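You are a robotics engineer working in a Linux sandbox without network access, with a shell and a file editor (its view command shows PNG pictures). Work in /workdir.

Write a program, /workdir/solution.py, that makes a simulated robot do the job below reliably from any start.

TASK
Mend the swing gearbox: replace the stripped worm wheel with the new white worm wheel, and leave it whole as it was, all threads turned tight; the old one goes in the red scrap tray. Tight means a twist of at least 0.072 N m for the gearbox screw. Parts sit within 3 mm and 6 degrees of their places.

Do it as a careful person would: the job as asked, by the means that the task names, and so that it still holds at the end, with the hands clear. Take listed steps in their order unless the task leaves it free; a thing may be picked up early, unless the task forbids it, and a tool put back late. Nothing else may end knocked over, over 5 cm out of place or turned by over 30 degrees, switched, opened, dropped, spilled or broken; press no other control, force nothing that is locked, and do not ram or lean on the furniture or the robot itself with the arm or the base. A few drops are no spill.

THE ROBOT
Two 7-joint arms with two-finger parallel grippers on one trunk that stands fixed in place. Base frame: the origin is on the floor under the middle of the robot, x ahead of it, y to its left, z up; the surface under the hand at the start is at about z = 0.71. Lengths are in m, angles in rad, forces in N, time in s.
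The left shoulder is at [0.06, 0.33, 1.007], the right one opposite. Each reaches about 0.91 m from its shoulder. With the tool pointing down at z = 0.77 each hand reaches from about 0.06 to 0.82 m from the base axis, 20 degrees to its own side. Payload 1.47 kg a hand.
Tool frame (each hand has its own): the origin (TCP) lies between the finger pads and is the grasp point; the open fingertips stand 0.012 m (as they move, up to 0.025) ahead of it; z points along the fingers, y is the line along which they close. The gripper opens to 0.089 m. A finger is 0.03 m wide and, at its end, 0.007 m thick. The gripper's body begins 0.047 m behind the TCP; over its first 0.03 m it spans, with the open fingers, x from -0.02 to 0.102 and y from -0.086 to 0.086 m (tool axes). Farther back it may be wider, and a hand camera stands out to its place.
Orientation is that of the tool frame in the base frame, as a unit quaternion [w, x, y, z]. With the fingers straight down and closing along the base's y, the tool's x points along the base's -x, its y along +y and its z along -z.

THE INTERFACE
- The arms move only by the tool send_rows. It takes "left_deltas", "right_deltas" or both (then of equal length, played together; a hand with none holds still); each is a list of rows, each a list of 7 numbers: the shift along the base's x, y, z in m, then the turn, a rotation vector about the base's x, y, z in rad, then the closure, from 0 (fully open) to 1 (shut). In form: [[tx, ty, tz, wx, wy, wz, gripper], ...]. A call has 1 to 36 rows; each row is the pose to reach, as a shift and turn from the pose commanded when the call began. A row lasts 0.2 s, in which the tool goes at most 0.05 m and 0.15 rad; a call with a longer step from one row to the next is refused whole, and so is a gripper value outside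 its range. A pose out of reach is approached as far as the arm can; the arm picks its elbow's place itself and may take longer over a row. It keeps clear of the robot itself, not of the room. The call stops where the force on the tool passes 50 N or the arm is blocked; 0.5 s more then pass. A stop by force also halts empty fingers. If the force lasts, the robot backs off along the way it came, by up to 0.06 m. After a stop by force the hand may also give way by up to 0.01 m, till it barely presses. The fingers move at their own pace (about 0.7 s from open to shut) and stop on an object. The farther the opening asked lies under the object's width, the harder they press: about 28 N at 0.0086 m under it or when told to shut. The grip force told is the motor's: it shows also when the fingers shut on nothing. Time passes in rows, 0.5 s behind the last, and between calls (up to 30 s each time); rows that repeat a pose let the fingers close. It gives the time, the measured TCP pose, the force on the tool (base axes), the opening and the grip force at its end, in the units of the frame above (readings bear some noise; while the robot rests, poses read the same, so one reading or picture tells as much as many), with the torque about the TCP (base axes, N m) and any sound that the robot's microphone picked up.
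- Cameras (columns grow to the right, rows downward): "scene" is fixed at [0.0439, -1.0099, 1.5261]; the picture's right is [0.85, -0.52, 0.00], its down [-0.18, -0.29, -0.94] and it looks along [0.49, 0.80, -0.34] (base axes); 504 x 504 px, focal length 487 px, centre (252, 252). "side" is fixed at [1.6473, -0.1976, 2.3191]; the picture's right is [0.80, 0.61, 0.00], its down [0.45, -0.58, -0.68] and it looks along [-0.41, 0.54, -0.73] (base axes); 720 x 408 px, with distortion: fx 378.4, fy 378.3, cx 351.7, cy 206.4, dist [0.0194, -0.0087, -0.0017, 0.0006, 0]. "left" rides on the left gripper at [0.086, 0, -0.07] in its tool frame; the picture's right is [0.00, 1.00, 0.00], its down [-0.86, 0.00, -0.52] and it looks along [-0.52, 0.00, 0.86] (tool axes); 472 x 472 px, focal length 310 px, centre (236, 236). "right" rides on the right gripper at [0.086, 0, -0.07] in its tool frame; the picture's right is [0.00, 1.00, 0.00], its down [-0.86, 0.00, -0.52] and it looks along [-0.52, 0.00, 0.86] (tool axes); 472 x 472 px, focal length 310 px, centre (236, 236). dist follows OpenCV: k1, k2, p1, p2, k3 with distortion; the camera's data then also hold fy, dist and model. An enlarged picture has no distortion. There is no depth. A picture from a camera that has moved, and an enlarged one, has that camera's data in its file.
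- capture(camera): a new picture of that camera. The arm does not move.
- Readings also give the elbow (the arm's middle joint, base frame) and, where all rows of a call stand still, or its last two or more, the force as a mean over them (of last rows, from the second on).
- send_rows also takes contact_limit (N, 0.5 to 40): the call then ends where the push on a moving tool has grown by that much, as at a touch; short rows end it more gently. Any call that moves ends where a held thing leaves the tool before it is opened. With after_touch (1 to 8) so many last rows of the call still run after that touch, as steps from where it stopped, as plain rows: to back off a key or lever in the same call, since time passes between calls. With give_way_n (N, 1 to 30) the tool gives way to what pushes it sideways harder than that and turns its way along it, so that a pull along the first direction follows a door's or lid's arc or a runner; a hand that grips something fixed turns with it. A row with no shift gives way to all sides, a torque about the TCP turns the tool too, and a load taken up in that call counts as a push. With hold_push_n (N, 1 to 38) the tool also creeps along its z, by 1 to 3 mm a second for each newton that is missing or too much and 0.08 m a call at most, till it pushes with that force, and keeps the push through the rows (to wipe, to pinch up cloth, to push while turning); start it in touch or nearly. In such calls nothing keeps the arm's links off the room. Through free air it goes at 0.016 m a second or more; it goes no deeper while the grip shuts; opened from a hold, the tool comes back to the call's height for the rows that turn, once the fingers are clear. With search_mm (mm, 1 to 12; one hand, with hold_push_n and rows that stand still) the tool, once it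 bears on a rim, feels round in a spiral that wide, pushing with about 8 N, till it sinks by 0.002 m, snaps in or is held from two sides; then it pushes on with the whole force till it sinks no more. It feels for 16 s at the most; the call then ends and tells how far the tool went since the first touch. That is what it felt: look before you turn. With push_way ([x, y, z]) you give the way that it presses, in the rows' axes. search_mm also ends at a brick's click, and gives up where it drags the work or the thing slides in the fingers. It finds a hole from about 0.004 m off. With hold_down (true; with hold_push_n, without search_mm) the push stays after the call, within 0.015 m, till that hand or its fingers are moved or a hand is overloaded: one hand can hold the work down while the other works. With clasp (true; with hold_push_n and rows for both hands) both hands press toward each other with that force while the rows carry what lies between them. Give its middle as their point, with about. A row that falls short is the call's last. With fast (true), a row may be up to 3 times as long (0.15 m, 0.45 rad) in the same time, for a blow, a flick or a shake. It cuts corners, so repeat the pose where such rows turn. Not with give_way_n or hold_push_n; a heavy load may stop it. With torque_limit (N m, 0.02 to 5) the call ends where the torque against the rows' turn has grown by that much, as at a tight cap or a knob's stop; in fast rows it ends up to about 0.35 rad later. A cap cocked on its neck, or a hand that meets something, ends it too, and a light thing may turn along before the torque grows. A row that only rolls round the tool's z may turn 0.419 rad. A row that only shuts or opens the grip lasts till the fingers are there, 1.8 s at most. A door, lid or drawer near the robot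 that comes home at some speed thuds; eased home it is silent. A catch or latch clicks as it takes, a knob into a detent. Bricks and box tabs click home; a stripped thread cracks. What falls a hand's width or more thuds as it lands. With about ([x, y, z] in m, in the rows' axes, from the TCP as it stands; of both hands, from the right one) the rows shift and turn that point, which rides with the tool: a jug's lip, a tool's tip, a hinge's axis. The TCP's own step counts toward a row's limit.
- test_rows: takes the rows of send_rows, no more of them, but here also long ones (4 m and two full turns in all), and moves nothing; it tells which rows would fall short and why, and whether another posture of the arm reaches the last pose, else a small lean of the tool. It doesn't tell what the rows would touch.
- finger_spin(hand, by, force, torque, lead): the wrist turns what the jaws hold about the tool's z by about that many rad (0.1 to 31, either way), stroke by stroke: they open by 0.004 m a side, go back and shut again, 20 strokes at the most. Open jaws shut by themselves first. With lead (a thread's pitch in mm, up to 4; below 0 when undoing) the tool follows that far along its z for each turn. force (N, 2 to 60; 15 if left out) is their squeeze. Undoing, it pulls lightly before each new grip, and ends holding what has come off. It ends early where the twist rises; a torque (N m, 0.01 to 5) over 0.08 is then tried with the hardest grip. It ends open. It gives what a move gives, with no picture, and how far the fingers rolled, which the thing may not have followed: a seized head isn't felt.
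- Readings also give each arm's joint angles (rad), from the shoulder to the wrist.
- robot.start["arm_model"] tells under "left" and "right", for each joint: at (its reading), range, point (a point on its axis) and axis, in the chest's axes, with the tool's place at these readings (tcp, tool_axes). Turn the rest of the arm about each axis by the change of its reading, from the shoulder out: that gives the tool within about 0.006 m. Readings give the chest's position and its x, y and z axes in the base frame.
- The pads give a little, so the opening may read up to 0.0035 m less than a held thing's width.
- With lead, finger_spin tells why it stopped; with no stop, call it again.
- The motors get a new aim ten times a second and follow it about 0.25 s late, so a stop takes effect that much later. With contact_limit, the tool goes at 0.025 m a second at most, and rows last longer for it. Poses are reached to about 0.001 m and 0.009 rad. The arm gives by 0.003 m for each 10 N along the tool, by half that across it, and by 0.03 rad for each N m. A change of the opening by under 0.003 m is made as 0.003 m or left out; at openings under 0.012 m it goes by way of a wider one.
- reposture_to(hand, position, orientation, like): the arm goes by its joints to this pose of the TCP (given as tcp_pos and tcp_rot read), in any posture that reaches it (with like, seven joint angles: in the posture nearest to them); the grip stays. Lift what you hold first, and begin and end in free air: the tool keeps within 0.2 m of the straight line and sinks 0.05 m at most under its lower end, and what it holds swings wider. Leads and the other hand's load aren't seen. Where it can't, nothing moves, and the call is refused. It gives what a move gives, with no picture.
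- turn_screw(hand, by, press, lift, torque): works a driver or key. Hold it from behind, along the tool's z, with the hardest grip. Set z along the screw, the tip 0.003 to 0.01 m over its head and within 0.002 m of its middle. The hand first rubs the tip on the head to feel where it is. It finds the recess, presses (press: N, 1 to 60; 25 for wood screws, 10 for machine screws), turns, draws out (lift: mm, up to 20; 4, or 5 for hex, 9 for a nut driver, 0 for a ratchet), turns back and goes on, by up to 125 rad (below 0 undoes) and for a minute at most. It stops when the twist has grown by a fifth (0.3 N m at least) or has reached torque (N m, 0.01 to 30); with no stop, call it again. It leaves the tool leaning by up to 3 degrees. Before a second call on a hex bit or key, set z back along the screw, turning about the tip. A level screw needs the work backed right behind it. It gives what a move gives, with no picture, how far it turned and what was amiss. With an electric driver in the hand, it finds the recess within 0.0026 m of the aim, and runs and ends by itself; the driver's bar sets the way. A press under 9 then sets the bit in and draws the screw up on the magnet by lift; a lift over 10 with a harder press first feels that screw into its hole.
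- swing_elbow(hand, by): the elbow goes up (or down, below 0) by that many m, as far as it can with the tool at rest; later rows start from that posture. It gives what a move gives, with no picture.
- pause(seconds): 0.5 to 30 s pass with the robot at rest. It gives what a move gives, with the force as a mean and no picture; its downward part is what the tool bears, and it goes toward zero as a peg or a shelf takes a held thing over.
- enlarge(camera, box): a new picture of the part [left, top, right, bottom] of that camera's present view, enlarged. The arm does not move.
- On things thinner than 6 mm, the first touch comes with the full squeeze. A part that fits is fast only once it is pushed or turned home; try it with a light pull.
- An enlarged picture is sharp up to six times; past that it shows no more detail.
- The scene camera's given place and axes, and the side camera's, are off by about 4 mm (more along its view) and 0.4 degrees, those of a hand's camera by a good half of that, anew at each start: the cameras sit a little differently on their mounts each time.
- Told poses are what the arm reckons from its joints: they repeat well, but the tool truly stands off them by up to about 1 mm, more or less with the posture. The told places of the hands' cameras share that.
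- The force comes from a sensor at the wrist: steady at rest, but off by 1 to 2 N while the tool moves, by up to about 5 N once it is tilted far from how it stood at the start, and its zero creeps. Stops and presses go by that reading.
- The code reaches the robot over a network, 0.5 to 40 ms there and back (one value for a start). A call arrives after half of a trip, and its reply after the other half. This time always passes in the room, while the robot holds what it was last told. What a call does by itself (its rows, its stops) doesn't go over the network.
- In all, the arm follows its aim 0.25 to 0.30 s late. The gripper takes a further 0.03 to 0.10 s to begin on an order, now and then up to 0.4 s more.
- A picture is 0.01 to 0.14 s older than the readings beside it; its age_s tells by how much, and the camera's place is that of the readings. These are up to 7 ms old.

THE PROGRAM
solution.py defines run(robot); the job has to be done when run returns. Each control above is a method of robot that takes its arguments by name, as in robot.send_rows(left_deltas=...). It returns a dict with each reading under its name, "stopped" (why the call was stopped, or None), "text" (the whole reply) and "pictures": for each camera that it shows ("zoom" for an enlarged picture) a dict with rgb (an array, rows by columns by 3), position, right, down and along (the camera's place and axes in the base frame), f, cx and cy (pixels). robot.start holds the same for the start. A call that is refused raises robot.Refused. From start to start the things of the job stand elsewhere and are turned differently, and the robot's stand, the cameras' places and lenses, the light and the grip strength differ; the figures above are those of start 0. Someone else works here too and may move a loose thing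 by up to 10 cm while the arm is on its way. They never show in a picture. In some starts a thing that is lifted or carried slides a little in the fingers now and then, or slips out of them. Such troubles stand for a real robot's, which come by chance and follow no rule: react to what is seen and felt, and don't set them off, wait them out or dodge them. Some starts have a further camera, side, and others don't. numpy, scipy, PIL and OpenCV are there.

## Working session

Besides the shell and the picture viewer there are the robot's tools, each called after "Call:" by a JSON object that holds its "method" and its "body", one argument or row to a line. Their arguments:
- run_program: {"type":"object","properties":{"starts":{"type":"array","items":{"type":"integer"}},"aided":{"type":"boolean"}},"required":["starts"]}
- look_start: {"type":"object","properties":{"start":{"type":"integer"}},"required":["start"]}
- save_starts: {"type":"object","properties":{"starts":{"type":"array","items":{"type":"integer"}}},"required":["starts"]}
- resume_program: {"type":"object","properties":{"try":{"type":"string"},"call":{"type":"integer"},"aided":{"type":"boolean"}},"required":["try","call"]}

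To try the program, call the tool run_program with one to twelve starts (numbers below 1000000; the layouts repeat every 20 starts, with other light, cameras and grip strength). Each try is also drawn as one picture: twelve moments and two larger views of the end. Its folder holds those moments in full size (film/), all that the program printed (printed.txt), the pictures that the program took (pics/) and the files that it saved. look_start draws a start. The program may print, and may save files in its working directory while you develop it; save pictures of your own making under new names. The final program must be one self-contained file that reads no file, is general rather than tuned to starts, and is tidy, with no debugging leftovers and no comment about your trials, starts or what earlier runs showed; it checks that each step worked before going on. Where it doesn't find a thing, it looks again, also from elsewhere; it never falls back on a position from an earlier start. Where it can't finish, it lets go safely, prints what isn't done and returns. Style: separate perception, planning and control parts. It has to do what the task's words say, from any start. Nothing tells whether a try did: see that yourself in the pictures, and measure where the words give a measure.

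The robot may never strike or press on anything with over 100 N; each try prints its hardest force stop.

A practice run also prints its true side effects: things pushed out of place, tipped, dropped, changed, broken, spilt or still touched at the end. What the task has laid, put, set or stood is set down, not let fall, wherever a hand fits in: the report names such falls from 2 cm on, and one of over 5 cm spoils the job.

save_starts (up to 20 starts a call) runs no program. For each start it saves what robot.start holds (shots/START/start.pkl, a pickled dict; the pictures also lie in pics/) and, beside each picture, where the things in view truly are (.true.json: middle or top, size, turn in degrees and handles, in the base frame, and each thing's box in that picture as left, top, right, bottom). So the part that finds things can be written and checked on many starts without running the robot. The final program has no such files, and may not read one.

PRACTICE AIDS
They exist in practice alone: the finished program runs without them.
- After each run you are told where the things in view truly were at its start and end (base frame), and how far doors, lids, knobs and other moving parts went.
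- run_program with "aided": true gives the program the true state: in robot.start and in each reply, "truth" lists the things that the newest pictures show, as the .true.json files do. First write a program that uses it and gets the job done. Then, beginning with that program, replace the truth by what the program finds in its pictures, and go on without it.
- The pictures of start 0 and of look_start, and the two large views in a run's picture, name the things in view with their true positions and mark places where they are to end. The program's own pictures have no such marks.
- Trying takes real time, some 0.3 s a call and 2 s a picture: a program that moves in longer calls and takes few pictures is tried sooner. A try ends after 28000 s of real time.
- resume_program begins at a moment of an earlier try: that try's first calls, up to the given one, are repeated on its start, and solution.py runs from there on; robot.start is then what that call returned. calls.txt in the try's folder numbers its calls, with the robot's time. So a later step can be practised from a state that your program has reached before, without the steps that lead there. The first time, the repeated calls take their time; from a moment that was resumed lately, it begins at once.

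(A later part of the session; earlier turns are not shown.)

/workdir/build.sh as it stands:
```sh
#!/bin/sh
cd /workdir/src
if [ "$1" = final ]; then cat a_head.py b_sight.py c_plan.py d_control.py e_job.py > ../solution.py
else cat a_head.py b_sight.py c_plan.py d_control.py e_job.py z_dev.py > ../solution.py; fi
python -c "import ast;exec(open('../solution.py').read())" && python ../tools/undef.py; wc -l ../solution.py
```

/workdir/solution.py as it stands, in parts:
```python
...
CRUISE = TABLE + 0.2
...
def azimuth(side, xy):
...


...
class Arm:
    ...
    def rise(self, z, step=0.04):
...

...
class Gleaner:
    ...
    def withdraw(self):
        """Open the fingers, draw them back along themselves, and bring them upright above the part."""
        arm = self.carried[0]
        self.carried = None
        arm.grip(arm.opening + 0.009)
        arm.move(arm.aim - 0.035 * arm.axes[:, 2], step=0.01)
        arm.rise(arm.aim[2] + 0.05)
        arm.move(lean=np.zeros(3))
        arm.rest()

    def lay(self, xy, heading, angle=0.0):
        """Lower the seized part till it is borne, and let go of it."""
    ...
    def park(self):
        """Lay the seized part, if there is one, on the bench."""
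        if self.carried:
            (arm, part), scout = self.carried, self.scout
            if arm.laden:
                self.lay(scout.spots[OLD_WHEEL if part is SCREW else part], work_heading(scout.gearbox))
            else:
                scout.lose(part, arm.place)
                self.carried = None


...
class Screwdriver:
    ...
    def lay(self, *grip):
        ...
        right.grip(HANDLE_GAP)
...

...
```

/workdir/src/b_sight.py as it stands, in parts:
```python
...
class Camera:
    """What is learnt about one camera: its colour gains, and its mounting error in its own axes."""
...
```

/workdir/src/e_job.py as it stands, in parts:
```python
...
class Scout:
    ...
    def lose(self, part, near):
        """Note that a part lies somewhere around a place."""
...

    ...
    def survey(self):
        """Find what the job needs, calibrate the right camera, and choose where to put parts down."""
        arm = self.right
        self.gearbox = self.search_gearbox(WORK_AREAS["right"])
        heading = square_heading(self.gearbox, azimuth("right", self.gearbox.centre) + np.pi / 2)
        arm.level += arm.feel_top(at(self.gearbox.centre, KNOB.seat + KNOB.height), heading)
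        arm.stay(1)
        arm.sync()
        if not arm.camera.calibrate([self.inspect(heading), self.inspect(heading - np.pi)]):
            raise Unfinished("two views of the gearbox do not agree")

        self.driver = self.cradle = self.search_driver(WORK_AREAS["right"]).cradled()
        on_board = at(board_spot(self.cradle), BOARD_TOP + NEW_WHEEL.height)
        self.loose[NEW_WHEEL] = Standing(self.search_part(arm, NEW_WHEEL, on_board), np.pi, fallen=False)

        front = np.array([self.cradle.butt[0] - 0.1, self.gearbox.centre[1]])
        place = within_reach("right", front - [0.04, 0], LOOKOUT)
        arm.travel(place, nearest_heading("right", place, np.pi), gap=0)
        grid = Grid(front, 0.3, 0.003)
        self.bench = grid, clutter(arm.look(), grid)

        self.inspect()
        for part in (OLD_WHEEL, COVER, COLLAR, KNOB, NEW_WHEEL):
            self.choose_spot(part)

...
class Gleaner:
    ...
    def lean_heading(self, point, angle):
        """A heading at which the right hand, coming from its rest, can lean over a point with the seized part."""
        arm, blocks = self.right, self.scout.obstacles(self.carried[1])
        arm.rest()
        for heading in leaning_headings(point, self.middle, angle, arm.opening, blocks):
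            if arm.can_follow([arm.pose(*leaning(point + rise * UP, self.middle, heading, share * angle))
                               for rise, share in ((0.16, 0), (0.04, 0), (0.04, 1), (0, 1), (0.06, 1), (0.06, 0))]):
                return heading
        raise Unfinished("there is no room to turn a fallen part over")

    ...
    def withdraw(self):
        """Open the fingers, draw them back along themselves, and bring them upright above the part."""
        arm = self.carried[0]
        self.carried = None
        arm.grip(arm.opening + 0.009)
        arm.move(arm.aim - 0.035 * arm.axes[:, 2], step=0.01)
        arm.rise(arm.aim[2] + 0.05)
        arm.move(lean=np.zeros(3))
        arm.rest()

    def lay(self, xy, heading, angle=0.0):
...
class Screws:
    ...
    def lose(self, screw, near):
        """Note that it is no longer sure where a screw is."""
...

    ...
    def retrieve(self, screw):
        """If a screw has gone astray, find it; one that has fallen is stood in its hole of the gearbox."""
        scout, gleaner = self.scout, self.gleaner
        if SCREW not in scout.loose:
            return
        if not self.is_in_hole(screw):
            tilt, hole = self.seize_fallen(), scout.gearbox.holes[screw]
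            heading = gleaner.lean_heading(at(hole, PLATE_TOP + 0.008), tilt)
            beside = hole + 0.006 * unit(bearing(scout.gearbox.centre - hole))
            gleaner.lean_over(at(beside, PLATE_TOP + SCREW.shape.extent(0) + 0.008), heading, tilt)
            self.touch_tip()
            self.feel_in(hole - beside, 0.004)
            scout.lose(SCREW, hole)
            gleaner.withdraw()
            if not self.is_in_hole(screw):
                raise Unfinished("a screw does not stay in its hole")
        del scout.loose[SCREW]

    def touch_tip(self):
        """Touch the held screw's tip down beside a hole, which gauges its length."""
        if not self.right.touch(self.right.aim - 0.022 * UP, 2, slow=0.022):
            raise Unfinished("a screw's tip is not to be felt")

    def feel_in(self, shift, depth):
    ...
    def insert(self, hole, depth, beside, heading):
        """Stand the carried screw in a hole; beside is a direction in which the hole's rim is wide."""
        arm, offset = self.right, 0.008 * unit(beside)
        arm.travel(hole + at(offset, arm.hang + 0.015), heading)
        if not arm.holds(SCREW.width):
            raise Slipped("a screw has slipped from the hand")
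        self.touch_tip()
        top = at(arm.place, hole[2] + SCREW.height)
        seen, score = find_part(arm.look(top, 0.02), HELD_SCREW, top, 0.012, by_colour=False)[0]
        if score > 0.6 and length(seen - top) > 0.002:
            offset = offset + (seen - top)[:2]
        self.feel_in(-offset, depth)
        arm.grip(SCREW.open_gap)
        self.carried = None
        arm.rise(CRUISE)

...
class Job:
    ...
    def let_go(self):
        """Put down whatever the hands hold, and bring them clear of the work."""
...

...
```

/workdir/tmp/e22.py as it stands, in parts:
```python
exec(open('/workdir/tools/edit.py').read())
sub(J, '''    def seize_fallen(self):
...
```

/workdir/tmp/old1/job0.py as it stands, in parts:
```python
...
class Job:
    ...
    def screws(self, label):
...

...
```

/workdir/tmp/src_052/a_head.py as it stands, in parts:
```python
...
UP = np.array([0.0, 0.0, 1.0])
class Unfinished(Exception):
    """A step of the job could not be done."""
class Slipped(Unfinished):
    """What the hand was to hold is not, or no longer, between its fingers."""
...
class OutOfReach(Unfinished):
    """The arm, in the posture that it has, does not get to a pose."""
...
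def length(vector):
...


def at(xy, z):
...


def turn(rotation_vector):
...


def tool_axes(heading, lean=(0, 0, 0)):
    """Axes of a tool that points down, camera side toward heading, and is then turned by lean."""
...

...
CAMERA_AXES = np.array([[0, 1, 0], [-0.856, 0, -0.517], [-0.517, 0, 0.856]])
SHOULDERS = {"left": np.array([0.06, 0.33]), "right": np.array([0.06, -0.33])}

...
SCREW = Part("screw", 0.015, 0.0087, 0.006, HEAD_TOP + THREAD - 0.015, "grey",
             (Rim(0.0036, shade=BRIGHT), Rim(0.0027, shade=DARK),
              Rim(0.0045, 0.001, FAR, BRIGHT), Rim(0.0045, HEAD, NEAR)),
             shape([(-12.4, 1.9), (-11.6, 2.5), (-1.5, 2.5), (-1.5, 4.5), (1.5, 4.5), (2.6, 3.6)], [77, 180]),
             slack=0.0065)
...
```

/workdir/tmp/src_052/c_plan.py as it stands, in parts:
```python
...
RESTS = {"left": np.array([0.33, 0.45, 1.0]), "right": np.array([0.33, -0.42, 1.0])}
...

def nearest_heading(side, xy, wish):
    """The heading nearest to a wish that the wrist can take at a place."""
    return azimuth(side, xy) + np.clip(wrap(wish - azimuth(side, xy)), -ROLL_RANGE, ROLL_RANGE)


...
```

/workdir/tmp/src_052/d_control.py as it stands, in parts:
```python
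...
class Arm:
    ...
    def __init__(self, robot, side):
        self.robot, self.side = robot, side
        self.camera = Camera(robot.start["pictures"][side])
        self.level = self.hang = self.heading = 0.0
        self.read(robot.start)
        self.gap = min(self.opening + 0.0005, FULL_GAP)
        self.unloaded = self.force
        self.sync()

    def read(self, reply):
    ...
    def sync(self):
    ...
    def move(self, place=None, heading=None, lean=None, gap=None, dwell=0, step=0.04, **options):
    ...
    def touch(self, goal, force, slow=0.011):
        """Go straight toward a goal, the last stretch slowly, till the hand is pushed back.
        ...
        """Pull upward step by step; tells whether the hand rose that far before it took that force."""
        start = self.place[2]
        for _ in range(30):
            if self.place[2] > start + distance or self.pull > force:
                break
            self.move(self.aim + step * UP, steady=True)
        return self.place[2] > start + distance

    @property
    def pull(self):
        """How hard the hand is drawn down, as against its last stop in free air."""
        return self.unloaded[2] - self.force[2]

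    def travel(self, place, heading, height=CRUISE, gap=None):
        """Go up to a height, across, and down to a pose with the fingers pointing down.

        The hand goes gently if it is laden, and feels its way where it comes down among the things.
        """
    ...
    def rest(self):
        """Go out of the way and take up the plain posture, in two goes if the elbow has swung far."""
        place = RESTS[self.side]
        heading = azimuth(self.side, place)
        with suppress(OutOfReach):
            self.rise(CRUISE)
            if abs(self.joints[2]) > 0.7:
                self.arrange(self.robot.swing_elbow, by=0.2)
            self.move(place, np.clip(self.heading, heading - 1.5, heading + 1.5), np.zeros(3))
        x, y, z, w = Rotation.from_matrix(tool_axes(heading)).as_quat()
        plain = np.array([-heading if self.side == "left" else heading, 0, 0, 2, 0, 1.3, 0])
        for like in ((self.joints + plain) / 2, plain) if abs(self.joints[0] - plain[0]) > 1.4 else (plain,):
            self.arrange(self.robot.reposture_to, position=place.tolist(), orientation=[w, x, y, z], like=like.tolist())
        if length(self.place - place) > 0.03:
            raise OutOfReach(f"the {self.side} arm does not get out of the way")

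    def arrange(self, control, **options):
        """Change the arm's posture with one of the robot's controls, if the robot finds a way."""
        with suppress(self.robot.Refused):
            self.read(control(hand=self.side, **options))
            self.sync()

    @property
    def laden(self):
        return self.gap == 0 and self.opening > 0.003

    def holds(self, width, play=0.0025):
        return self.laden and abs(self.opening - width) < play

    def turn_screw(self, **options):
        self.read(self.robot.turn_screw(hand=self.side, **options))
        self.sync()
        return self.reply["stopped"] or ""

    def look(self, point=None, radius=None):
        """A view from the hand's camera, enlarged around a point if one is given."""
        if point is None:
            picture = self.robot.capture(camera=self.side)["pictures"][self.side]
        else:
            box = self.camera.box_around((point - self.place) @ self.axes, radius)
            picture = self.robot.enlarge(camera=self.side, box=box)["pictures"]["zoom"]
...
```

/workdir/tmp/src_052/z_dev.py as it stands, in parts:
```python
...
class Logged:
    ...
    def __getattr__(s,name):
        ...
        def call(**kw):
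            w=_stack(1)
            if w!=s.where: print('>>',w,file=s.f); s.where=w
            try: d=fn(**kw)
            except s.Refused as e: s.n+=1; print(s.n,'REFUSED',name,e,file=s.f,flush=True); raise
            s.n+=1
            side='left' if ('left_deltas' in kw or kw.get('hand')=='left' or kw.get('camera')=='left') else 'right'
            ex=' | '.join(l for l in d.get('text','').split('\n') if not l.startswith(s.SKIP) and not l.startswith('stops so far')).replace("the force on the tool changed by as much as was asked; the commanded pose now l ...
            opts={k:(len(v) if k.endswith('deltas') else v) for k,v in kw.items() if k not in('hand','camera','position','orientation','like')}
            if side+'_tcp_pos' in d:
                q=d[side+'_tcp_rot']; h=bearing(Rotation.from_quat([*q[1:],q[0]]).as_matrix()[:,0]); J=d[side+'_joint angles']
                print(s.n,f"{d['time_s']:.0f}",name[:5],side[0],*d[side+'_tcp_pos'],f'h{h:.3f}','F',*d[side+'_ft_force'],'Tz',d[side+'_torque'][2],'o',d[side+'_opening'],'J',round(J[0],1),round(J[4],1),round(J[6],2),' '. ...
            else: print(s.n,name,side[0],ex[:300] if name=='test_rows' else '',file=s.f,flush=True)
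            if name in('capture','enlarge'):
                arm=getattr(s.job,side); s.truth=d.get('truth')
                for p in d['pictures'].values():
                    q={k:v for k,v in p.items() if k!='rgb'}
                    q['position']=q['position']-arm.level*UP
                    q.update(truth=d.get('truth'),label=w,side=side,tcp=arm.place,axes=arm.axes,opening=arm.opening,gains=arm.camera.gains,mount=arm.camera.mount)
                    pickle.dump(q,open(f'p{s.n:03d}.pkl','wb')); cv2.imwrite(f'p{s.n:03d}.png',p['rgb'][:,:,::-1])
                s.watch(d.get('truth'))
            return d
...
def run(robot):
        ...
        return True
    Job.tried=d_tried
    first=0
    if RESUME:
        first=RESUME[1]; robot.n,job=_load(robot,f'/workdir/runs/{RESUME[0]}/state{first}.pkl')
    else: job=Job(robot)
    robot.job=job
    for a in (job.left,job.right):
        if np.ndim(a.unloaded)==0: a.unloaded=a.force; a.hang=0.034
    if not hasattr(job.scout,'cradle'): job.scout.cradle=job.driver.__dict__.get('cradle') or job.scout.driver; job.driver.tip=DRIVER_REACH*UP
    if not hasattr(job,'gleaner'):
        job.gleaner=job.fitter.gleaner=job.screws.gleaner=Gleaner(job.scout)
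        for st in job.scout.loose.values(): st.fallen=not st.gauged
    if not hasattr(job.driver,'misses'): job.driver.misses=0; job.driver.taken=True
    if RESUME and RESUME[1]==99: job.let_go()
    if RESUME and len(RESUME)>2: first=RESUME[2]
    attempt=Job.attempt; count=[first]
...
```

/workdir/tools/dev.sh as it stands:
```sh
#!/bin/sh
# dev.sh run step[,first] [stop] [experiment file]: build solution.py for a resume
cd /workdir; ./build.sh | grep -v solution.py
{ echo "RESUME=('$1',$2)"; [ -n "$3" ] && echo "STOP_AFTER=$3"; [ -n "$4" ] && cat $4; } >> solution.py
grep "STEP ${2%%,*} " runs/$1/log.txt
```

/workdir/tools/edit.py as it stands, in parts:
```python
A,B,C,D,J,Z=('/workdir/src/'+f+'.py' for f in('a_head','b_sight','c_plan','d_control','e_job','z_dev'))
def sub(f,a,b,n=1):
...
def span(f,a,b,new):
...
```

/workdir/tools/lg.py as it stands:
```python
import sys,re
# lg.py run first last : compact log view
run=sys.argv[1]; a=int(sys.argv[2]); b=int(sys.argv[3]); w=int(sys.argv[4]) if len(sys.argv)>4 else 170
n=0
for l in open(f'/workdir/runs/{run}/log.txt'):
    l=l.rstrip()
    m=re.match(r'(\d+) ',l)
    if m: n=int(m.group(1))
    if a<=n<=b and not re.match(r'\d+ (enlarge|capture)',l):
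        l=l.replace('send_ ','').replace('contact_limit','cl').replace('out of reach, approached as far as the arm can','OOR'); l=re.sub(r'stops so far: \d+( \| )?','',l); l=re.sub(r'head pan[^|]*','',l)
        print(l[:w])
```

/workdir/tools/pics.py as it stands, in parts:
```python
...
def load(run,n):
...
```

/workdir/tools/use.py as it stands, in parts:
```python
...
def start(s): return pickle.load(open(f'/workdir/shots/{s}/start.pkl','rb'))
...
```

```bash
cd /workdir && cat > tmp/e23.py <<'EOF'
exec(open('/workdir/tools/edit.py').read())
sub(C, '''def nearest_heading(side, xy, wish):''', '''def tool_pose(model, joints):
    """The tool's place and axes at some joint angles, by the arm's model."""
    place, axes = np.array(model["tcp"]), np.transpose(model["tool_axes"])
    for k in reversed(range(7)):
        pivot, swing = np.array(model["point"][k]), turn((joints[k] - model["at"][k]) * np.array(model["axis"][k]))
        place, axes = pivot + swing @ (place - pivot), swing @ axes
    return place + CHEST * UP, axes


def nearest_heading(side, xy, wish):''')
sub(A, '''SHOULDERS = {''', '''CHEST = 1.007
SHOULDERS = {''')
sub(D, '''        self.camera = Camera(robot.start["pictures"][side])
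''', '''        self.camera = Camera(robot.start["pictures"][side])
        self.model = robot.start["arm_model"][side]
''')
span(D, '''        x, y, z, w = Rotation.from_matrix(tool_axes(heading)).as_quat()
''', '''    @property
    def laden(self):''', '''        plain = np.array([-heading if self.side == "left" else heading, 0, 0, 2, 0, 1.3, 0])
        if abs(self.joints[0] - plain[0]) > 1.4:
            self.reposture(place, tool_axes(heading), (self.joints + plain) / 2)
        if not self.reposture(place, tool_axes(heading), plain):
            self.unwind(plain)
            self.reposture(place, tool_axes(heading), plain)
        if length(self.place - place) > 0.03:
            raise OutOfReach(f"the {self.side} arm does not get out of the way")

    def unwind(self, posture):
        """Go toward a posture in short hops of the joints, with the tool high over the bench."""
        for like in np.linspace(self.joints, posture, 6)[1:-1]:
            place, axes = tool_pose(self.model, like)
            self.reposture(at(place, max(place[2], RESTS[self.side][2])), axes, like)

    def reposture(self, place, axes, like):
        x, y, z, w = Rotation.from_matrix(axes).as_quat()
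        return self.arrange(self.robot.reposture_to, position=place.tolist(), orientation=[w, x, y, z],
                            like=like.tolist())

    def arrange(self, control, **options):
        """Change the arm's posture with one of the robot's controls; tells whether the robot found a way."""
        try:
            self.read(control(hand=self.side, **options))
        except self.robot.Refused:
            return False
        self.sync()
        return True

''')
sub(J, '''                               for rise, share in ((0.16, 0), (0.04, 0), (0.04, 1), (0, 1), (0.06, 1), (0.06, 0))]):''',
 '''                               for rise, share in ((0.16, 0), (0.04, 0), (0.04, 1), (0, 1), (0.06, 1))]):''')
sub(J, '''        arm.move(lean=np.zeros(3))
        arm.rest()
''', '''        with suppress(OutOfReach):
            arm.move(lean=np.zeros(3))
        arm.rest()
''')
sub(J, '''        if not self.right.touch(self.right.aim - 0.022 * UP, 2, slow=0.022):
            raise Unfinished("a screw's tip is not to be felt")
''', '''        arm = self.right
        felt = arm.holds(SCREW.width) and arm.touch(arm.aim - 0.022 * UP, 2, slow=0.022)
        if not arm.holds(SCREW.width):
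            raise Slipped("a screw has slipped from the hand")
        if not felt:
            raise Unfinished("a screw's tip is not to be felt")
''')
sub(J, '''        if not arm.holds(SCREW.width):
            raise Slipped("a screw has slipped from the hand")
        self.touch_tip()
''', '''        self.touch_tip()
''')
sub(Z, '''        if np.ndim(a.unloaded)==0''', '''        if not hasattr(a,'model'): a.model=pickle.load(open('/workdir/shots/8/start.pkl','rb'))['arm_model'][a.side]
        if np.ndim(a.unloaded)==0''')
sub(Z, """'J',round(J[0],1),round(J[4],1),round(J[6],2),""", """'J',round(J[0],1),round(J[2],1),round(J[4],1),round(J[5],1),round(J[6],2),""")
EOF
cat tools/edit.py; python tmp/e23.py; sed -n '/    def rest(self)/,/    def holds/p' src/d_control.py; cat > tmp/x11.py <<'EOF'
def experiment(job,robot):
    robot.n=451
    job.right.heading=0.755
    for a in (job.left,job.right): a.read(robot.start); a.sync(); a.gap=0
    job.screws.lose(1,job.right.place)
    job.let_go()
    return False
STOP_AFTER=4
EOF
sh tools/dev.sh 053_start308 4 "" tmp/x11.py
```

```text
A,B,C,D,J,Z=('/workdir/src/'+f+'.py' for f in('a_head','b_sight','c_plan','d_control','e_job','z_dev'))
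def sub(f,a,b,n=1):
    s=open(f).read(); assert s.count(a)>=1,(f,a); assert n==0 or s.count(a)==n,(f,a,s.count(a)); open(f,'w').write(s.replace(a,b))
def span(f,a,b,new):
    s=open(f).read(); i=s.index(a); j=s.index(b,i) if b else len(s); open(f,'w').write(s[:i]+new+s[j:])
    def rest(self):
        """Go out of the way and take up the plain posture, in two goes if the elbow has swung far."""
        place = RESTS[self.side]
        heading = azimuth(self.side, place)
        with suppress(OutOfReach):
            self.rise(CRUISE)
            if abs(self.joints[2]) > 0.7:
                self.arrange(self.robot.swing_elbow, by=0.2)
            self.move(place, np.clip(self.heading, heading - 1.5, heading + 1.5), np.zeros(3))
        plain = np.array([-heading if self.side == "left" else heading, 0, 0, 2, 0, 1.3, 0])
        if abs(self.joints[0] - plain[0]) > 1.4:
            self.reposture(place, tool_axes(heading), (self.joints + plain) / 2)
        if not self.reposture(place, tool_axes(heading), plain):
            self.unwind(plain)
            self.reposture(place, tool_axes(heading), plain)
        if length(self.place - place) > 0.03:
            raise OutOfReach(f"the {self.side} arm does not get out of the way")

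    def unwind(self, posture):
        """Go toward a posture in short hops of the joints, with the tool high over the bench."""
        for like in np.linspace(self.joints, posture, 6)[1:-1]:
            place, axes = tool_pose(self.model, like)
            self.reposture(at(place, max(place[2], RESTS[self.side][2])), axes, like)

    def reposture(self, place, axes, like):
        x, y, z, w = Rotation.from_matrix(axes).as_quat()
        return self.arrange(self.robot.reposture_to, position=place.tolist(), orientation=[w, x, y, z],
                            like=like.tolist())

    def arrange(self, control, **options):
        """Change the arm's posture with one of the robot's controls; tells whether the robot found a way."""
        try:
            self.read(control(hand=self.side, **options))
        except self.robot.Refused:
            return False
        self.sync()
        return True

    @property
    def laden(self):
        return self.gap == 0 and self.opening > 0.003

    def holds(self, width, play=0.0025):
undefined [] unused ['persistent_id', 'persistent_load']
## STEP 4 after call 126
```

Call:
{"method": "resume_program", "body": {
  "try": "054_start308",
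  "call": 451,
  "aided": true
}}

```text
start 308: the program ran to its end; ended at 1010 s after 348 calls; force stops 0; side effects: gear screw2 is still touched; picture: runs/056_start308/film.png
truly, at the start (base frame, m): pedestal fan motor middle [0.462, -0.046, 0.766], turned -42.0 degrees; white worm wheel middle [0.529, -0.261, 0.736], turned 18.0 degrees; black gearbox cover middle [0.499, -0.08, 0.788], turned -42.0 degrees; gearbox screw middle [0.456, -0.083, 0.773], turned -42.0 degrees; gearbox screw middle [0.501, -0.123, 0.773], turned -42.0 degrees; gearbox screw middle [0.542, -0.077, 0.773], turned -42.0 degrees; cream pull knob middle [0.499, -0.08, 0.823], turned -42.0 degrees; gear scrap top [0.515, 0.133, 0.714], turned -90.0 degrees; red scrap tray middle [0.515, 0.133, 0.722], turned -90.0 degrees; blue screwdriver middle [0.464, -0.298, 0.733], turned -89.0 degrees; gear board middle [0.512, -0.296, 0.721], turned -89.0 degrees; gearbox leaflet middle [0.706, -0.048, 0.844], turned -90.0 degrees; copper wire middle [0.63, 0.383, 0.718]
truly, at the end (base frame, m): pedestal fan motor middle [0.462, -0.048, 0.766], turned -42.0 degrees; white worm wheel middle [0.302, 0.061, 0.728], turned 18.0 degrees; brass clutch collar middle [0.498, -0.081, 0.795], turned -42.0 degrees; black gearbox cover middle [0.499, -0.081, 0.788], turned -42.0 degrees; gearbox screw middle [0.64, -0.515, 0.975], turned -58.0 degrees; gearbox screw middle [0.542, -0.079, 0.773], turned -42.0 degrees; gear scrap top [0.515, 0.133, 0.714], turned -90.0 degrees; gear board middle [0.512, -0.296, 0.721], turned -89.0 degrees; blue screwdriver middle [0.464, -0.298, 0.733], turned -89.0 degrees; wire spool middle [0.35, 0.844, 0.785], turned -90.0 degrees
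re>arrange: the right arm does not get out of the way
call 541 let_go>rest>reposture>arrange: the right arm does not get out of the way
call 544 take_out>retrieve>is_in_hole>inspect>sight_gearbox>sight>travel: the right arm does not reach [ 0.466 -0.117  0.915]
call 561 let_go>rest>reposture>arrange: the right arm does not get out of the way
call 573 let_go>rest>reposture>arrange: the right arm does not get out of the way
call 576 take_out>retrieve>is_in_hole>inspect>sight_gearbox>sight>travel: the right arm does not reach [ 0.466 -0.117  0.915]
call 593 let_go>rest>reposture>arrange: the right arm does not get out of the way
call 605 let_go>rest>reposture>arrange: the right arm does not get out of the way
call 608 take_out>retrieve>is_in_hole>inspect>sight_gearbox>sight>travel: the right arm does not reach [ 0.466 -0.117  0.915]
call 625 let_go>rest>reposture>arrange: the right arm does not get out of the way
call 637 let_go>rest>reposture>arrange: the right arm does not get out of the way
call 640 take_out>retrieve>is_in_hole>inspect>sight_gearbox>sight>travel: the right arm does not reach [ 0.466 -0.117  0.915]
call 657 let_go>rest>reposture>arrange: the right arm does not get out of the way
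call 669 let_go>rest>reposture>arrange: the right arm does not get out of the way
call 672 take_out>retrieve>is_in_hole>inspect>sight_gearbox>sight>travel: the right arm does not reach [ 0.466 -0.117  0.915]
call 689 let_go>rest>reposture>arrange: the right arm does not get out of the way
call 701 let_go>rest>reposture>arrange: the right arm does not get out of the way
call 704 take_out>retrieve>is_in_hole>inspect>sight_gearbox>sight>travel: the right arm does not reach [ 0.466 -0.117  0.915]
call 721 let_go>rest>reposture>arrange: the right arm does not get out of the way
call 733 let_go>rest>reposture>arrange: the right arm does not get out of the way
call 736 take_out>retrieve>is_in_hole>inspect>sight_gearbox>sight>travel: the right arm does not reach [ 0.466 -0.117  0.915]
call 753 let_go>rest>reposture>arrange: the right arm does not get out of the way
call 765 let_go>rest>reposture>arrange: the right arm does not get out of the way
call 768 take_out>retrieve>is_in_hole>inspect>sight_gearbox>sight>travel: the right arm does not reach [ 0.466 -0.117  0.915]
call 785 let_go>rest>reposture>arrange: the right arm does not get out of the way
call 797 let_go>rest>reposture>arrange: the right arm does not get out of the way
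Not done: take out screw 2.
calls 799 cpu 5
```

```bash
cd /workdir && python tools/lg.py 056_start308 451 700 170 | grep -E "repos r|REFUSED|swing|TROUBLE|test_rows|feel_down \(" | cut -c1-170 | head -30
```

```text
458 783 swing r 0.4895 -0.1348 0.9186 h0.719 F 0.0 0.3 0.2 Tz -0.04 o 0.0086 J -0.4 0.5 -0.6 -1.3 -0.22 by=0.2 right hand OOR: row 1
460 REFUSED reposture_to it found no way there; nothing moved
461 787 repos r 0.516 -0.3621 1.031 h0.878 F 0.0 0.3 -0.1 Tz -0.04 o 0.0086 J -0.8 0.4 -2.5 -0.7 1.59
462 REFUSED reposture_to it found no way there; nothing moved
463 REFUSED reposture_to it found no way there; nothing moved
464 REFUSED reposture_to it found no way there; nothing moved
465 REFUSED reposture_to it found no way there; nothing moved
## TROUBLE the right arm does not get out of the way
470 REFUSED reposture_to it found no way there; nothing moved
471 791 repos r 0.5155 -0.3622 1.0328 h0.898 F -0.2 0.2 0.2 Tz -0.03 o 0.0086 J -0.8 0.4 -2.5 -0.7 1.58
472 REFUSED reposture_to it found no way there; nothing moved
473 REFUSED reposture_to it found no way there; nothing moved
474 REFUSED reposture_to it found no way there; nothing moved
475 REFUSED reposture_to it found no way there; nothing moved
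## TROUBLE the right arm does not get out of the way
## TROUBLE the right arm does not reach [ 0.558 -0.295  0.88 ]
489 805 swing r 0.482 -0.1506 0.9122 h-0.399 F 0.0 0.3 -0.1 Tz 0.0 o 0.0086 J 1.2 -1.7 -1.9 -1.7 3.06 by=0.2 right hand OOR: row 1
491 REFUSED reposture_to it found no way there; nothing moved
492 REFUSED reposture_to it found no way there; nothing moved
493 809 repos r 0.5003 -0.4867 0.9999 h-0.131 F 0.0 0.2 0.2 Tz -0.02 o 0.0086 J 0.9 -1.8 -2.1 -1.0 2.03
494 810 repos r 0.6064 -0.5716 1.0005 h-0.072 F -0.1 0.3 0.1 Tz -0.03 o 0.0086 J 0.7 -1.5 -1.8 -0.6 1.86
495 REFUSED reposture_to it found no way there; nothing moved
496 REFUSED reposture_to it found no way there; nothing moved
497 REFUSED reposture_to it found no way there; nothing moved
## TROUBLE the right arm does not get out of the way
501 813 swing r 0.6074 -0.5709 1.0005 h-0.071 F 0.0 0.3 0.0 Tz -0.04 o 0.0086 J 0.5 -1.1 -2.5 -0.4 2.42 by=0.2 right hand OOR: row 1
503 REFUSED reposture_to it found no way there; nothing moved
504 REFUSED reposture_to it found no way there; nothing moved
505 816 repos r 0.5168 -0.442 1.0004 h-0.012 F 0.1 0.5 0.0 Tz -0.04 o 0.0086 J 1.0 -1.7 -2.2 -0.9 2.03
506 818 repos r 0.6298 -0.5205 0.9998 h0.015 F -0.3 -0.1 0.2 Tz -0.01 o 0.0086 J 0.7 -1.3 -1.8 -0.3 1.68
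```

```bash
cd /workdir && cat > tmp/x12.py <<'EOF'
def experiment(job,robot):
    a=job.right; a.heading=0.73
    for b in (job.left,job.right): b.read(robot.start); b.sync(); b.gap=0
    print(a.joints, a.place, tool_pose(a.model,a.joints)[0], abs(tool_pose(a.model,a.joints)[1]-a.axes).max(), a.opening)
    def hop(like,lift=0):
        p,ax=tool_pose(a.model,like); ok=a.reposture(p,ax,like); print(ok,like.round(2),p.round(2),'->',a.joints.round(2)); return ok
    j=a.joints.copy(); 
    j[:4]=[-0.3,-0.2,0,1.9]; hop(j.copy())
    for v in (-1.0,-0.5,-0.2,0.0,0.2,0.5,1.0):
        j[5]=v; hop(j.copy())
    j=a.joints.copy()
    for s in (0.75,0.5,0.25,0):
        k=j.copy(); k[4]*=s; k[6]*=s; hop(k)
    j=a.joints.copy()
    for v in (-0.2,0.2,0.5,1.0,1.3):
        if v>j[5]:
            j[5]=v; hop(j.copy())
    return True
EOF
sh tools/dev.sh 053_start308 4 "" tmp/x12.py
```

```text
undefined [] unused ['persistent_id', 'persistent_load']
## STEP 4 after call 126
```

Call:
{"method": "resume_program", "body": {
  "try": "054_start308",
  "call": 453,
  "aided": true
}}

```text
start 308: the program ran to its end; ended at 798 s after 14 calls; force stops 0; side effects: gear screw2 is still touched; picture: runs/057_start308/film.png
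truly, at the start (base frame, m): pedestal fan motor middle [0.462, -0.046, 0.766], turned -42.0 degrees; white worm wheel middle [0.529, -0.261, 0.736], turned 18.0 degrees; black gearbox cover middle [0.499, -0.08, 0.788], turned -42.0 degrees; gearbox screw middle [0.456, -0.083, 0.773], turned -42.0 degrees; gearbox screw middle [0.501, -0.123, 0.773], turned -42.0 degrees; gearbox screw middle [0.542, -0.077, 0.773], turned -42.0 degrees; cream pull knob middle [0.499, -0.08, 0.823], turned -42.0 degrees; gear scrap top [0.515, 0.133, 0.714], turned -90.0 degrees; red scrap tray middle [0.515, 0.133, 0.722], turned -90.0 degrees; blue screwdriver middle [0.464, -0.298, 0.733], turned -89.0 degrees; gear board middle [0.512, -0.296, 0.721], turned -89.0 degrees; gearbox leaflet middle [0.706, -0.048, 0.844], turned -90.0 degrees; copper wire middle [0.63, 0.383, 0.718]
truly, at the end (base frame, m): pedestal fan motor middle [0.462, -0.048, 0.766], turned -42.0 degrees; white worm wheel middle [0.302, 0.061, 0.728], turned 18.0 degrees; black gearbox cover middle [0.499, -0.081, 0.788], turned -42.0 degrees; gearbox screw middle [0.557, -0.313, 0.725], turned -132.0 degrees; gearbox screw middle [0.478, -0.458, 1.079], turned -90.0 degrees; cream pull knob middle [0.393, 0.128, 0.723], turned -42.0 degrees; gear scrap top [0.515, 0.133, 0.714], turned -90.0 degrees; blue screwdriver middle [0.464, -0.298, 0.733], turned -89.0 degrees; gear board middle [0.512, -0.296, 0.721], turned -89.0 degrees; wire spool middle [0.35, 0.844, 0.785], turned -90.0 degrees
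[-0.894 -0.157  0.503  2.075 -3.054 -1.211  1.988] [ 0.3291 -0.418   1.0084] [ 0.3288 -0.418   1.007 ] 0.0028382247527860473 0.0086
True [-0.3  -0.2   0.    1.9  -3.05 -1.21  1.99] [ 0.38 -0.4   1.08] -> [-0.34 -0.2   0.03  1.9  -3.05 -1.22  1.98]
True [-0.3  -0.2   0.    1.9  -3.05 -1.    1.99] [ 0.43 -0.42  1.08] -> [-0.35 -0.2   0.04  1.9  -3.04 -1.    1.97]
True [-0.3  -0.2   0.    1.9  -3.05 -0.5   1.99] [ 0.54 -0.46  1.13] -> [-0.37 -0.2   0.06  1.9  -3.01 -0.51  1.94]
True [-0.3  -0.2   0.    1.9  -3.05 -0.2   1.99] [ 0.59 -0.48  1.19] -> [-0.28 -0.2  -0.04  1.91 -2.91 -0.2   1.83]
True [-0.3  -0.2   0.    1.9  -3.05  0.    1.99] [ 0.61 -0.49  1.23] -> [-0.2  -0.2  -0.1   1.9  -2.94  0.    1.85]
True [-0.3  -0.2   0.    1.9  -3.05  0.2   1.99] [ 0.63 -0.5   1.28] -> [-0.3  -0.2   0.    1.9  -3.05  0.2   1.98]
True [-0.3  -0.2   0.    1.9  -3.05  0.5   1.99] [ 0.63 -0.51  1.36] -> [-0.28 -0.2  -0.02  1.9  -3.06  0.5   1.99]
True [-0.3  -0.2   0.    1.9  -3.05  1.    1.99] [ 0.59 -0.51  1.48] -> [-0.27 -0.2  -0.02  1.9  -3.06  1.    1.98]
True [-0.27 -0.2  -0.02  1.9  -2.29  1.    1.49] [ 0.55 -0.61  1.42] -> [-0.29 -0.2  -0.01  1.9  -2.29  0.99  1.49]
True [-0.27 -0.2  -0.02  1.9  -1.53  1.    0.99] [ 0.52 -0.65  1.3 ] -> [-0.26 -0.2  -0.04  1.9  -1.53  1.    1.  ]
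True [-0.27 -0.2  -0.02  1.9  -0.76  1.    0.5 ] [ 0.53 -0.59  1.19] -> [-0.26 -0.2  -0.04  1.9  -0.77  1.    0.5 ]
True [-0.27 -0.2  -0.02  1.9  -0.    1.    0.  ] [ 0.55 -0.48  1.15] -> [-0.26 -0.21 -0.04  1.91 -0.    0.99  0.  ]
True [-0.26 -0.21 -0.04  1.91 -0.    1.    0.  ] [ 0.55 -0.48  1.15] -> [-0.26 -0.21 -0.04  1.91  0.    1.    0.  ]
True [-0.26 -0.21 -0.04  1.91 -0.    1.3   0.  ] [ 0.49 -0.46  1.1 ] -> [-0.26 -0.21 -0.04  1.91 -0.    1.3   0.  ]
calls 140 cpu 0
```

```bash
cd /workdir && python tools/lg.py 056_start308 457 462 220; cat > tmp/x12.py <<'EOF'
def experiment(job,robot):
    a=job.right; a.heading=0.73
    for b in (job.left,job.right): b.read(robot.start); b.sync(); b.gap=0
    def hop(like,lift=0):
        p,ax=tool_pose(a.model,like); ok=a.reposture(p,ax,like); print(ok,like.round(2),p.round(2),'->',a.joints.round(2)); return ok
    j0=a.joints.copy(); plain=np.array([-0.32,0,0,2,0,1.3,0])
    for like in np.linspace(j0,plain,6)[1:]: hop(like)
    print('fine')
    for like in np.linspace(a.joints,plain,13)[1:]: hop(like)
    return True
EOF
sh tools/dev.sh 053_start308 4 "" tmp/x12.py
```

```text
457 781 r 0.489 -0.1346 0.9171 h0.719 F 0.1 0.3 0.1 Tz -0.02 o 0.0086 J -1.1 1.3 -0.2 -0.9 -1.22 n=1
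>> experiment>let_go>rest>arrange
458 783 swing r 0.4895 -0.1348 0.9186 h0.719 F 0.0 0.3 0.2 Tz -0.04 o 0.0086 J -0.4 0.5 -0.6 -1.3 -0.22 by=0.2 right hand OOR: row 1
>> experiment>let_go>rest
459 786 r 0.3298 -0.4204 0.9982 h0.735 F 0.0 0.2 0.0 Tz 0.0 o 0.0086 J -0.9 0.5 -3.1 -1.2 1.98 n=10
>> experiment>let_go>rest>reposture>arrange
460 REFUSED reposture_to it found no way there; nothing moved
>> experiment>let_go>rest>unwind>reposture>arrange
461 787 repos r 0.516 -0.3621 1.031 h0.878 F 0.0 0.3 -0.1 Tz -0.04 o 0.0086 J -0.8 0.4 -2.5 -0.7 1.59
462 REFUSED reposture_to it found no way there; nothing moved
undefined [] unused ['persistent_id', 'persistent_load']
## STEP 4 after call 126
```

Call:
{"method": "resume_program", "body": {
  "try": "054_start308",
  "call": 453,
  "aided": true
}}

```text
start 308: the program ran to its end; ended at 794 s after 17 calls; force stops 0; side effects: gear screw2 is still touched; picture: runs/058_start308/film.png
truly, at the start (base frame, m): pedestal fan motor middle [0.462, -0.046, 0.766], turned -42.0 degrees; white worm wheel middle [0.529, -0.261, 0.736], turned 18.0 degrees; black gearbox cover middle [0.499, -0.08, 0.788], turned -42.0 degrees; gearbox screw middle [0.456, -0.083, 0.773], turned -42.0 degrees; gearbox screw middle [0.501, -0.123, 0.773], turned -42.0 degrees; gearbox screw middle [0.542, -0.077, 0.773], turned -42.0 degrees; cream pull knob middle [0.499, -0.08, 0.823], turned -42.0 degrees; gear scrap top [0.515, 0.133, 0.714], turned -90.0 degrees; red scrap tray middle [0.515, 0.133, 0.722], turned -90.0 degrees; blue screwdriver middle [0.464, -0.298, 0.733], turned -89.0 degrees; gear board middle [0.512, -0.296, 0.721], turned -89.0 degrees; gearbox leaflet middle [0.706, -0.048, 0.844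], turned -90.0 degrees; copper wire middle [0.63, 0.383, 0.718]
truly, at the end (base frame, m): pedestal fan motor middle [0.462, -0.048, 0.766], turned -42.0 degrees; white worm wheel middle [0.302, 0.061, 0.728], turned 18.0 degrees; black gearbox cover middle [0.499, -0.081, 0.788], turned -42.0 degrees; gearbox screw middle [0.557, -0.313, 0.725], turned -132.0 degrees; gearbox screw middle [0.451, -0.459, 0.953], turned -104.0 degrees; gear scrap top [0.515, 0.133, 0.714], turned -90.0 degrees; blue screwdriver middle [0.464, -0.298, 0.733], turned -89.0 degrees; gear board middle [0.512, -0.296, 0.721], turned -89.0 degrees; wire spool middle [0.35, 0.844, 0.785], turned -90.0 degrees
True [-0.78 -0.13  0.4   2.06 -2.44 -0.71  1.59] [ 0.51 -0.36  1.04] -> [-0.77 -0.13  0.4   2.06 -2.44 -0.71  1.6 ]
False [-0.66 -0.09  0.3   2.04 -1.83 -0.21  1.19] [ 0.64 -0.42  1.13] -> [-0.77 -0.13  0.4   2.06 -2.44 -0.71  1.6 ]
False [-0.55 -0.06  0.2   2.03 -1.22  0.3   0.8 ] [ 0.64 -0.54  1.14] -> [-0.77 -0.13  0.4   2.06 -2.44 -0.71  1.6 ]
False [-0.43 -0.03  0.1   2.02 -0.61  0.8   0.4 ] [ 0.56 -0.58  1.05] -> [-0.77 -0.13  0.4   2.06 -2.44 -0.71  1.6 ]
False [-0.32  0.    0.    2.    0.    1.3   0.  ] [ 0.47 -0.47  0.97] -> [-0.77 -0.13  0.4   2.06 -2.44 -0.71  1.6 ]
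fine
True [-0.73 -0.12  0.36  2.05 -2.24 -0.54  1.46] [ 0.57 -0.36  1.07] -> [-0.74 -0.11  0.36  2.05 -2.25 -0.55  1.47]
True [-0.7  -0.1   0.33  2.05 -2.04 -0.37  1.33] [ 0.61 -0.38  1.1 ] -> [-0.7  -0.1   0.33  2.04 -2.06 -0.37  1.36]
True [-0.66 -0.09  0.3   2.04 -1.83 -0.21  1.2 ] [ 0.64 -0.42  1.13] -> [-0.64 -0.09  0.28  2.02 -1.91 -0.21  1.27]
True [-0.62 -0.08  0.26  2.04 -1.63 -0.04  1.06] [ 0.65 -0.46  1.15] -> [-0.68 -0.09  0.32  2.05 -1.58 -0.04  1.02]
True [-0.58 -0.07  0.23  2.03 -1.43  0.13  0.93] [ 0.65 -0.5   1.15] -> [-0.68 -0.08  0.32  2.04 -1.41  0.13  0.92]
True [-0.55 -0.06  0.2   2.03 -1.22  0.3   0.8 ] [ 0.64 -0.54  1.14] -> [-0.66 -0.07  0.31  2.03 -1.22  0.28  0.8 ]
True [-0.51 -0.05  0.16  2.02 -1.02  0.46  0.66] [ 0.62 -0.57  1.12] -> [-0.65 -0.05  0.31  2.03 -1.02  0.46  0.67]
True [-0.47 -0.04  0.13  2.02 -0.82  0.63  0.53] [ 0.59 -0.58  1.09] -> [-0.64 -0.05  0.3   2.02 -0.8   0.62  0.52]
True [-0.43 -0.03  0.1   2.01 -0.61  0.8   0.4 ] [ 0.56 -0.58  1.05] -> [-0.62 -0.04  0.29  2.02 -0.6   0.79  0.4 ]
True [-0.4  -0.02  0.07  2.01 -0.41  0.97  0.27] [ 0.53 -0.56  1.02] -> [-0.61 -0.03  0.28  2.02 -0.4   0.96  0.26]
True [-0.36 -0.01  0.03  2.   -0.2   1.13  0.13] [ 0.5  -0.52  0.99] -> [-0.6  -0.01  0.27  2.   -0.2   1.14  0.13]
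True [-0.32  0.    0.    2.    0.    1.3   0.  ] [ 0.47 -0.47  0.97] -> [-0.59  0.    0.27  2.    0.    1.3  -0.  ]
calls 143 cpu 1
```

```bash
cd /workdir && cat > tmp/e24.py <<'EOF'
exec(open('/workdir/tools/edit.py').read())
sub(D, '''        for like in np.linspace(self.joints, posture, 6)[1:-1]:
''', '''        hops = int(np.abs(posture - self.joints).max() / 0.18) + 1
        for like in np.linspace(self.joints, posture, hops + 1)[1:]:
''')
EOF
python tmp/e24.py; cat > tmp/x11.py <<'EOF'
def experiment(job,robot):
    robot.n=451
    job.right.heading=0.755
    for a in (job.left,job.right): a.read(robot.start); a.sync(); a.gap=0
    job.screws.lose(1,job.right.place)
    job.gleaner.carried=(job.right,SCREW); job.gleaner.middle=np.array([-0.011,0,0.02])
    job.let_go()
    return False
STOP_AFTER=4
EOF
sh tools/dev.sh 053_start308 4 "" tmp/x11.py
```

```text
undefined [] unused ['persistent_id', 'persistent_load']
## STEP 4 after call 126
```

Call:
{"method": "resume_program", "body": {
  "try": "054_start308",
  "call": 451,
  "aided": true
}}

```text
start 308: the program ran to its end; ended at 946 s after 89 calls; force stops 0; side effects: none; picture: runs/059_start308/film.png
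truly, at the start (base frame, m): pedestal fan motor middle [0.462, -0.046, 0.766], turned -42.0 degrees; white worm wheel middle [0.529, -0.261, 0.736], turned 18.0 degrees; black gearbox cover middle [0.499, -0.08, 0.788], turned -42.0 degrees; gearbox screw middle [0.456, -0.083, 0.773], turned -42.0 degrees; gearbox screw middle [0.501, -0.123, 0.773], turned -42.0 degrees; gearbox screw middle [0.542, -0.077, 0.773], turned -42.0 degrees; cream pull knob middle [0.499, -0.08, 0.823], turned -42.0 degrees; gear scrap top [0.515, 0.133, 0.714], turned -90.0 degrees; red scrap tray middle [0.515, 0.133, 0.722], turned -90.0 degrees; blue screwdriver middle [0.464, -0.298, 0.733], turned -89.0 degrees; gear board middle [0.512, -0.296, 0.721], turned -89.0 degrees; gearbox leaflet middle [0.706, -0.048, 0.844], turned -90.0 degrees; copper wire middle [0.63, 0.383, 0.718]
truly, at the end (base frame, m): pedestal fan motor middle [0.462, -0.048, 0.766], turned -42.0 degrees; white worm wheel middle [0.302, 0.061, 0.728], turned 18.0 degrees; black gearbox cover middle [0.499, -0.081, 0.788], turned -42.0 degrees; gearbox screw middle [0.557, -0.313, 0.725], turned -132.0 degrees; gearbox screw middle [0.558, -0.345, 0.725], turned -154.0 degrees; gear scrap top [0.515, 0.133, 0.714], turned -90.0 degrees; blue screwdriver middle [0.464, -0.298, 0.733], turned -89.0 degrees; gear board middle [0.512, -0.296, 0.721], turned -89.0 degrees; wire spool middle [0.35, 0.844, 0.785], turned -90.0 degrees
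truly, parts that move: red side cutters handle turns from 0 (shut) to 38 (open) degrees: -0 at the start, -0 to -0 on the way, -0 at the end
The gearbox is mended.
calls 540 cpu 9
```

```bash
cd /workdir && python tools/lg.py 059_start308 451 700 170 | grep -E "REFUSED|swing|TROUBLE|test_rows|feel_down \(|OOR" | cut -c1-170 | head -30; cat tmp/x8.py
```

```text
464 801 swing r 0.3857 -0.1946 0.9087 h0.848 F -0.2 0.4 -0.2 Tz 0.0 o 0.018 J -2.5 2.9 -0.1 0.9 -0.38 by=0.2 right hand OOR: row 1
496 test_rows r every row is in reach
## feel_down (np.True_, (-2.3))
509 882 swing r 0.4528 -0.1468 0.9089 h0.436 F 0.1 0.1 -0.1 Tz 0.0 o 0.018 J 0.9 -0.6 -2.8 -1.1 2.86 by=0.2 right hand OOR: row 1
## feel_down (np.True_, (0.2))
NAMES={'knob':'cream pull knob','cover':'black gearbox cover','collar':'brass clutch collar','stripped wheel':'stripped worm wheel','white wheel':'white worm wheel','screw':'gearbox screw'}
def let_fall(job,xy,z):
    arm=job.right; arm.travel(at(xy,z),nearest_heading('right',xy,arm.heading))
    arm.follow([arm.pose(at(xy+[0.02,0],z)),arm.pose(at(xy+[0.04,0],z),gap=0.06),arm.pose(at(xy+[0.05,0],z),gap=0.06)]); arm.grip(0)
def experiment(job,robot):
    attempt=lambda f: any(job.tried(f) or job.let_go() for _ in range(ATTEMPTS))
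    job.run(job.steps()[:9])
    for part in (NEW_WHEEL,KNOB,COLLAR):
        if attempt(lambda: job.fitter.fetch(job.right,part)):
            let_fall(job,job.scout.spots[OLD_WHEEL]-[0.03,0],0.87); job.let_go()
            robot.note('DROPPED',part.name); n=robot.n
            ok=attempt(lambda: (job.fitter.fetch(job.right,part),job.fitter.park()))
            print(part.name,'recovered' if ok else 'LOST',n,robot.n,[(t['centre'],t['tilt']) for t in robot.truth if t['name']==NAMES[part.name]])
            if not ok: return True
    job.run(job.steps()[9:12])
    for k in (0,1,2):
        if attempt(lambda: job.screws.pluck(k)):
            let_fall(job,job.scout.spots[COVER]-[0.03,0],0.87); job.let_go(); n=robot.n
        ok=attempt(lambda: job.screws.put_in(k)); print('screw',k,ok,n,robot.n)
        if not ok: return True
    job.run(job.steps()[15:18])
    return True
```

```bash
cd /workdir && cat > tmp/e25.py <<'EOF'
exec(open('/workdir/tools/edit.py').read())
span(D, '''    def rest(self):''', '''        if abs(self.joints[0] - plain[0]) > 1.4:''', '''    def rest(self):
        """Go out of the way and take up the plain posture, by stages if the wrist or the elbow is far from it."""
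        place = RESTS[self.side]
        heading = azimuth(self.side, place)
        plain = np.array([-heading if self.side == "left" else heading, 0, 0, 2, 0, 1.3, 0])
        with suppress(OutOfReach):
            self.rise(CRUISE)
            if self.joints[5] < 0:
                self.unwind(plain)
            if abs(self.joints[2]) > 0.7:
                self.arrange(self.robot.swing_elbow, by=0.2)
            self.move(place, np.clip(self.heading, heading - 1.5, heading + 1.5), np.zeros(3))
''')
sub(J, '''        with suppress(OutOfReach):
            arm.move(lean=np.zeros(3))
        arm.rest()
''', '''        arm.rest()
''')
sub(J, '''draw them back along themselves, and bring them upright above the part."""''', '''draw them back along themselves, and bring the hand to its rest."""''')
sub(J, '''            if arm.laden:
                self.lay(''', '''            if arm.laden:
                arm.rest()
                self.lay(''')
EOF
python tmp/e25.py; ./build.sh; cat tmp/x8.py >> solution.py; df -h /workdir | tail -1; du -sh runs
```

```text
undefined [] unused ['persistent_id', 'persistent_load']
2448 ../solution.py
/dev/vda        252G  8.3G   73G  11% /
6.8G	runs
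```

```bash
cd /workdir && cat > tmp/e26.py <<'EOF'
exec(open('/workdir/tools/edit.py').read())
sub(D, '''            if self.joints[5] < 0:
                self.unwind(plain)
            if abs(self.joints[2]) > 0.7:
                self.arrange(self.robot.swing_elbow, by=0.2)
''', '''            if abs(self.joints[2]) > 0.7:
                self.arrange(self.robot.swing_elbow, by=0.2)
            if self.joints[5] < 0:
                self.unwind(plain)
''')
EOF
python tmp/e26.py; ./build.sh; cat tmp/x8.py >> solution.py; rm -rf runs/0[0-3]*/pics runs/0[0-3]*/p[0-9]*.p[nk][gl]; du -sh runs
```

```text
undefined [] unused ['persistent_id', 'persistent_load']
2448 ../solution.py
4.9G	runs
```

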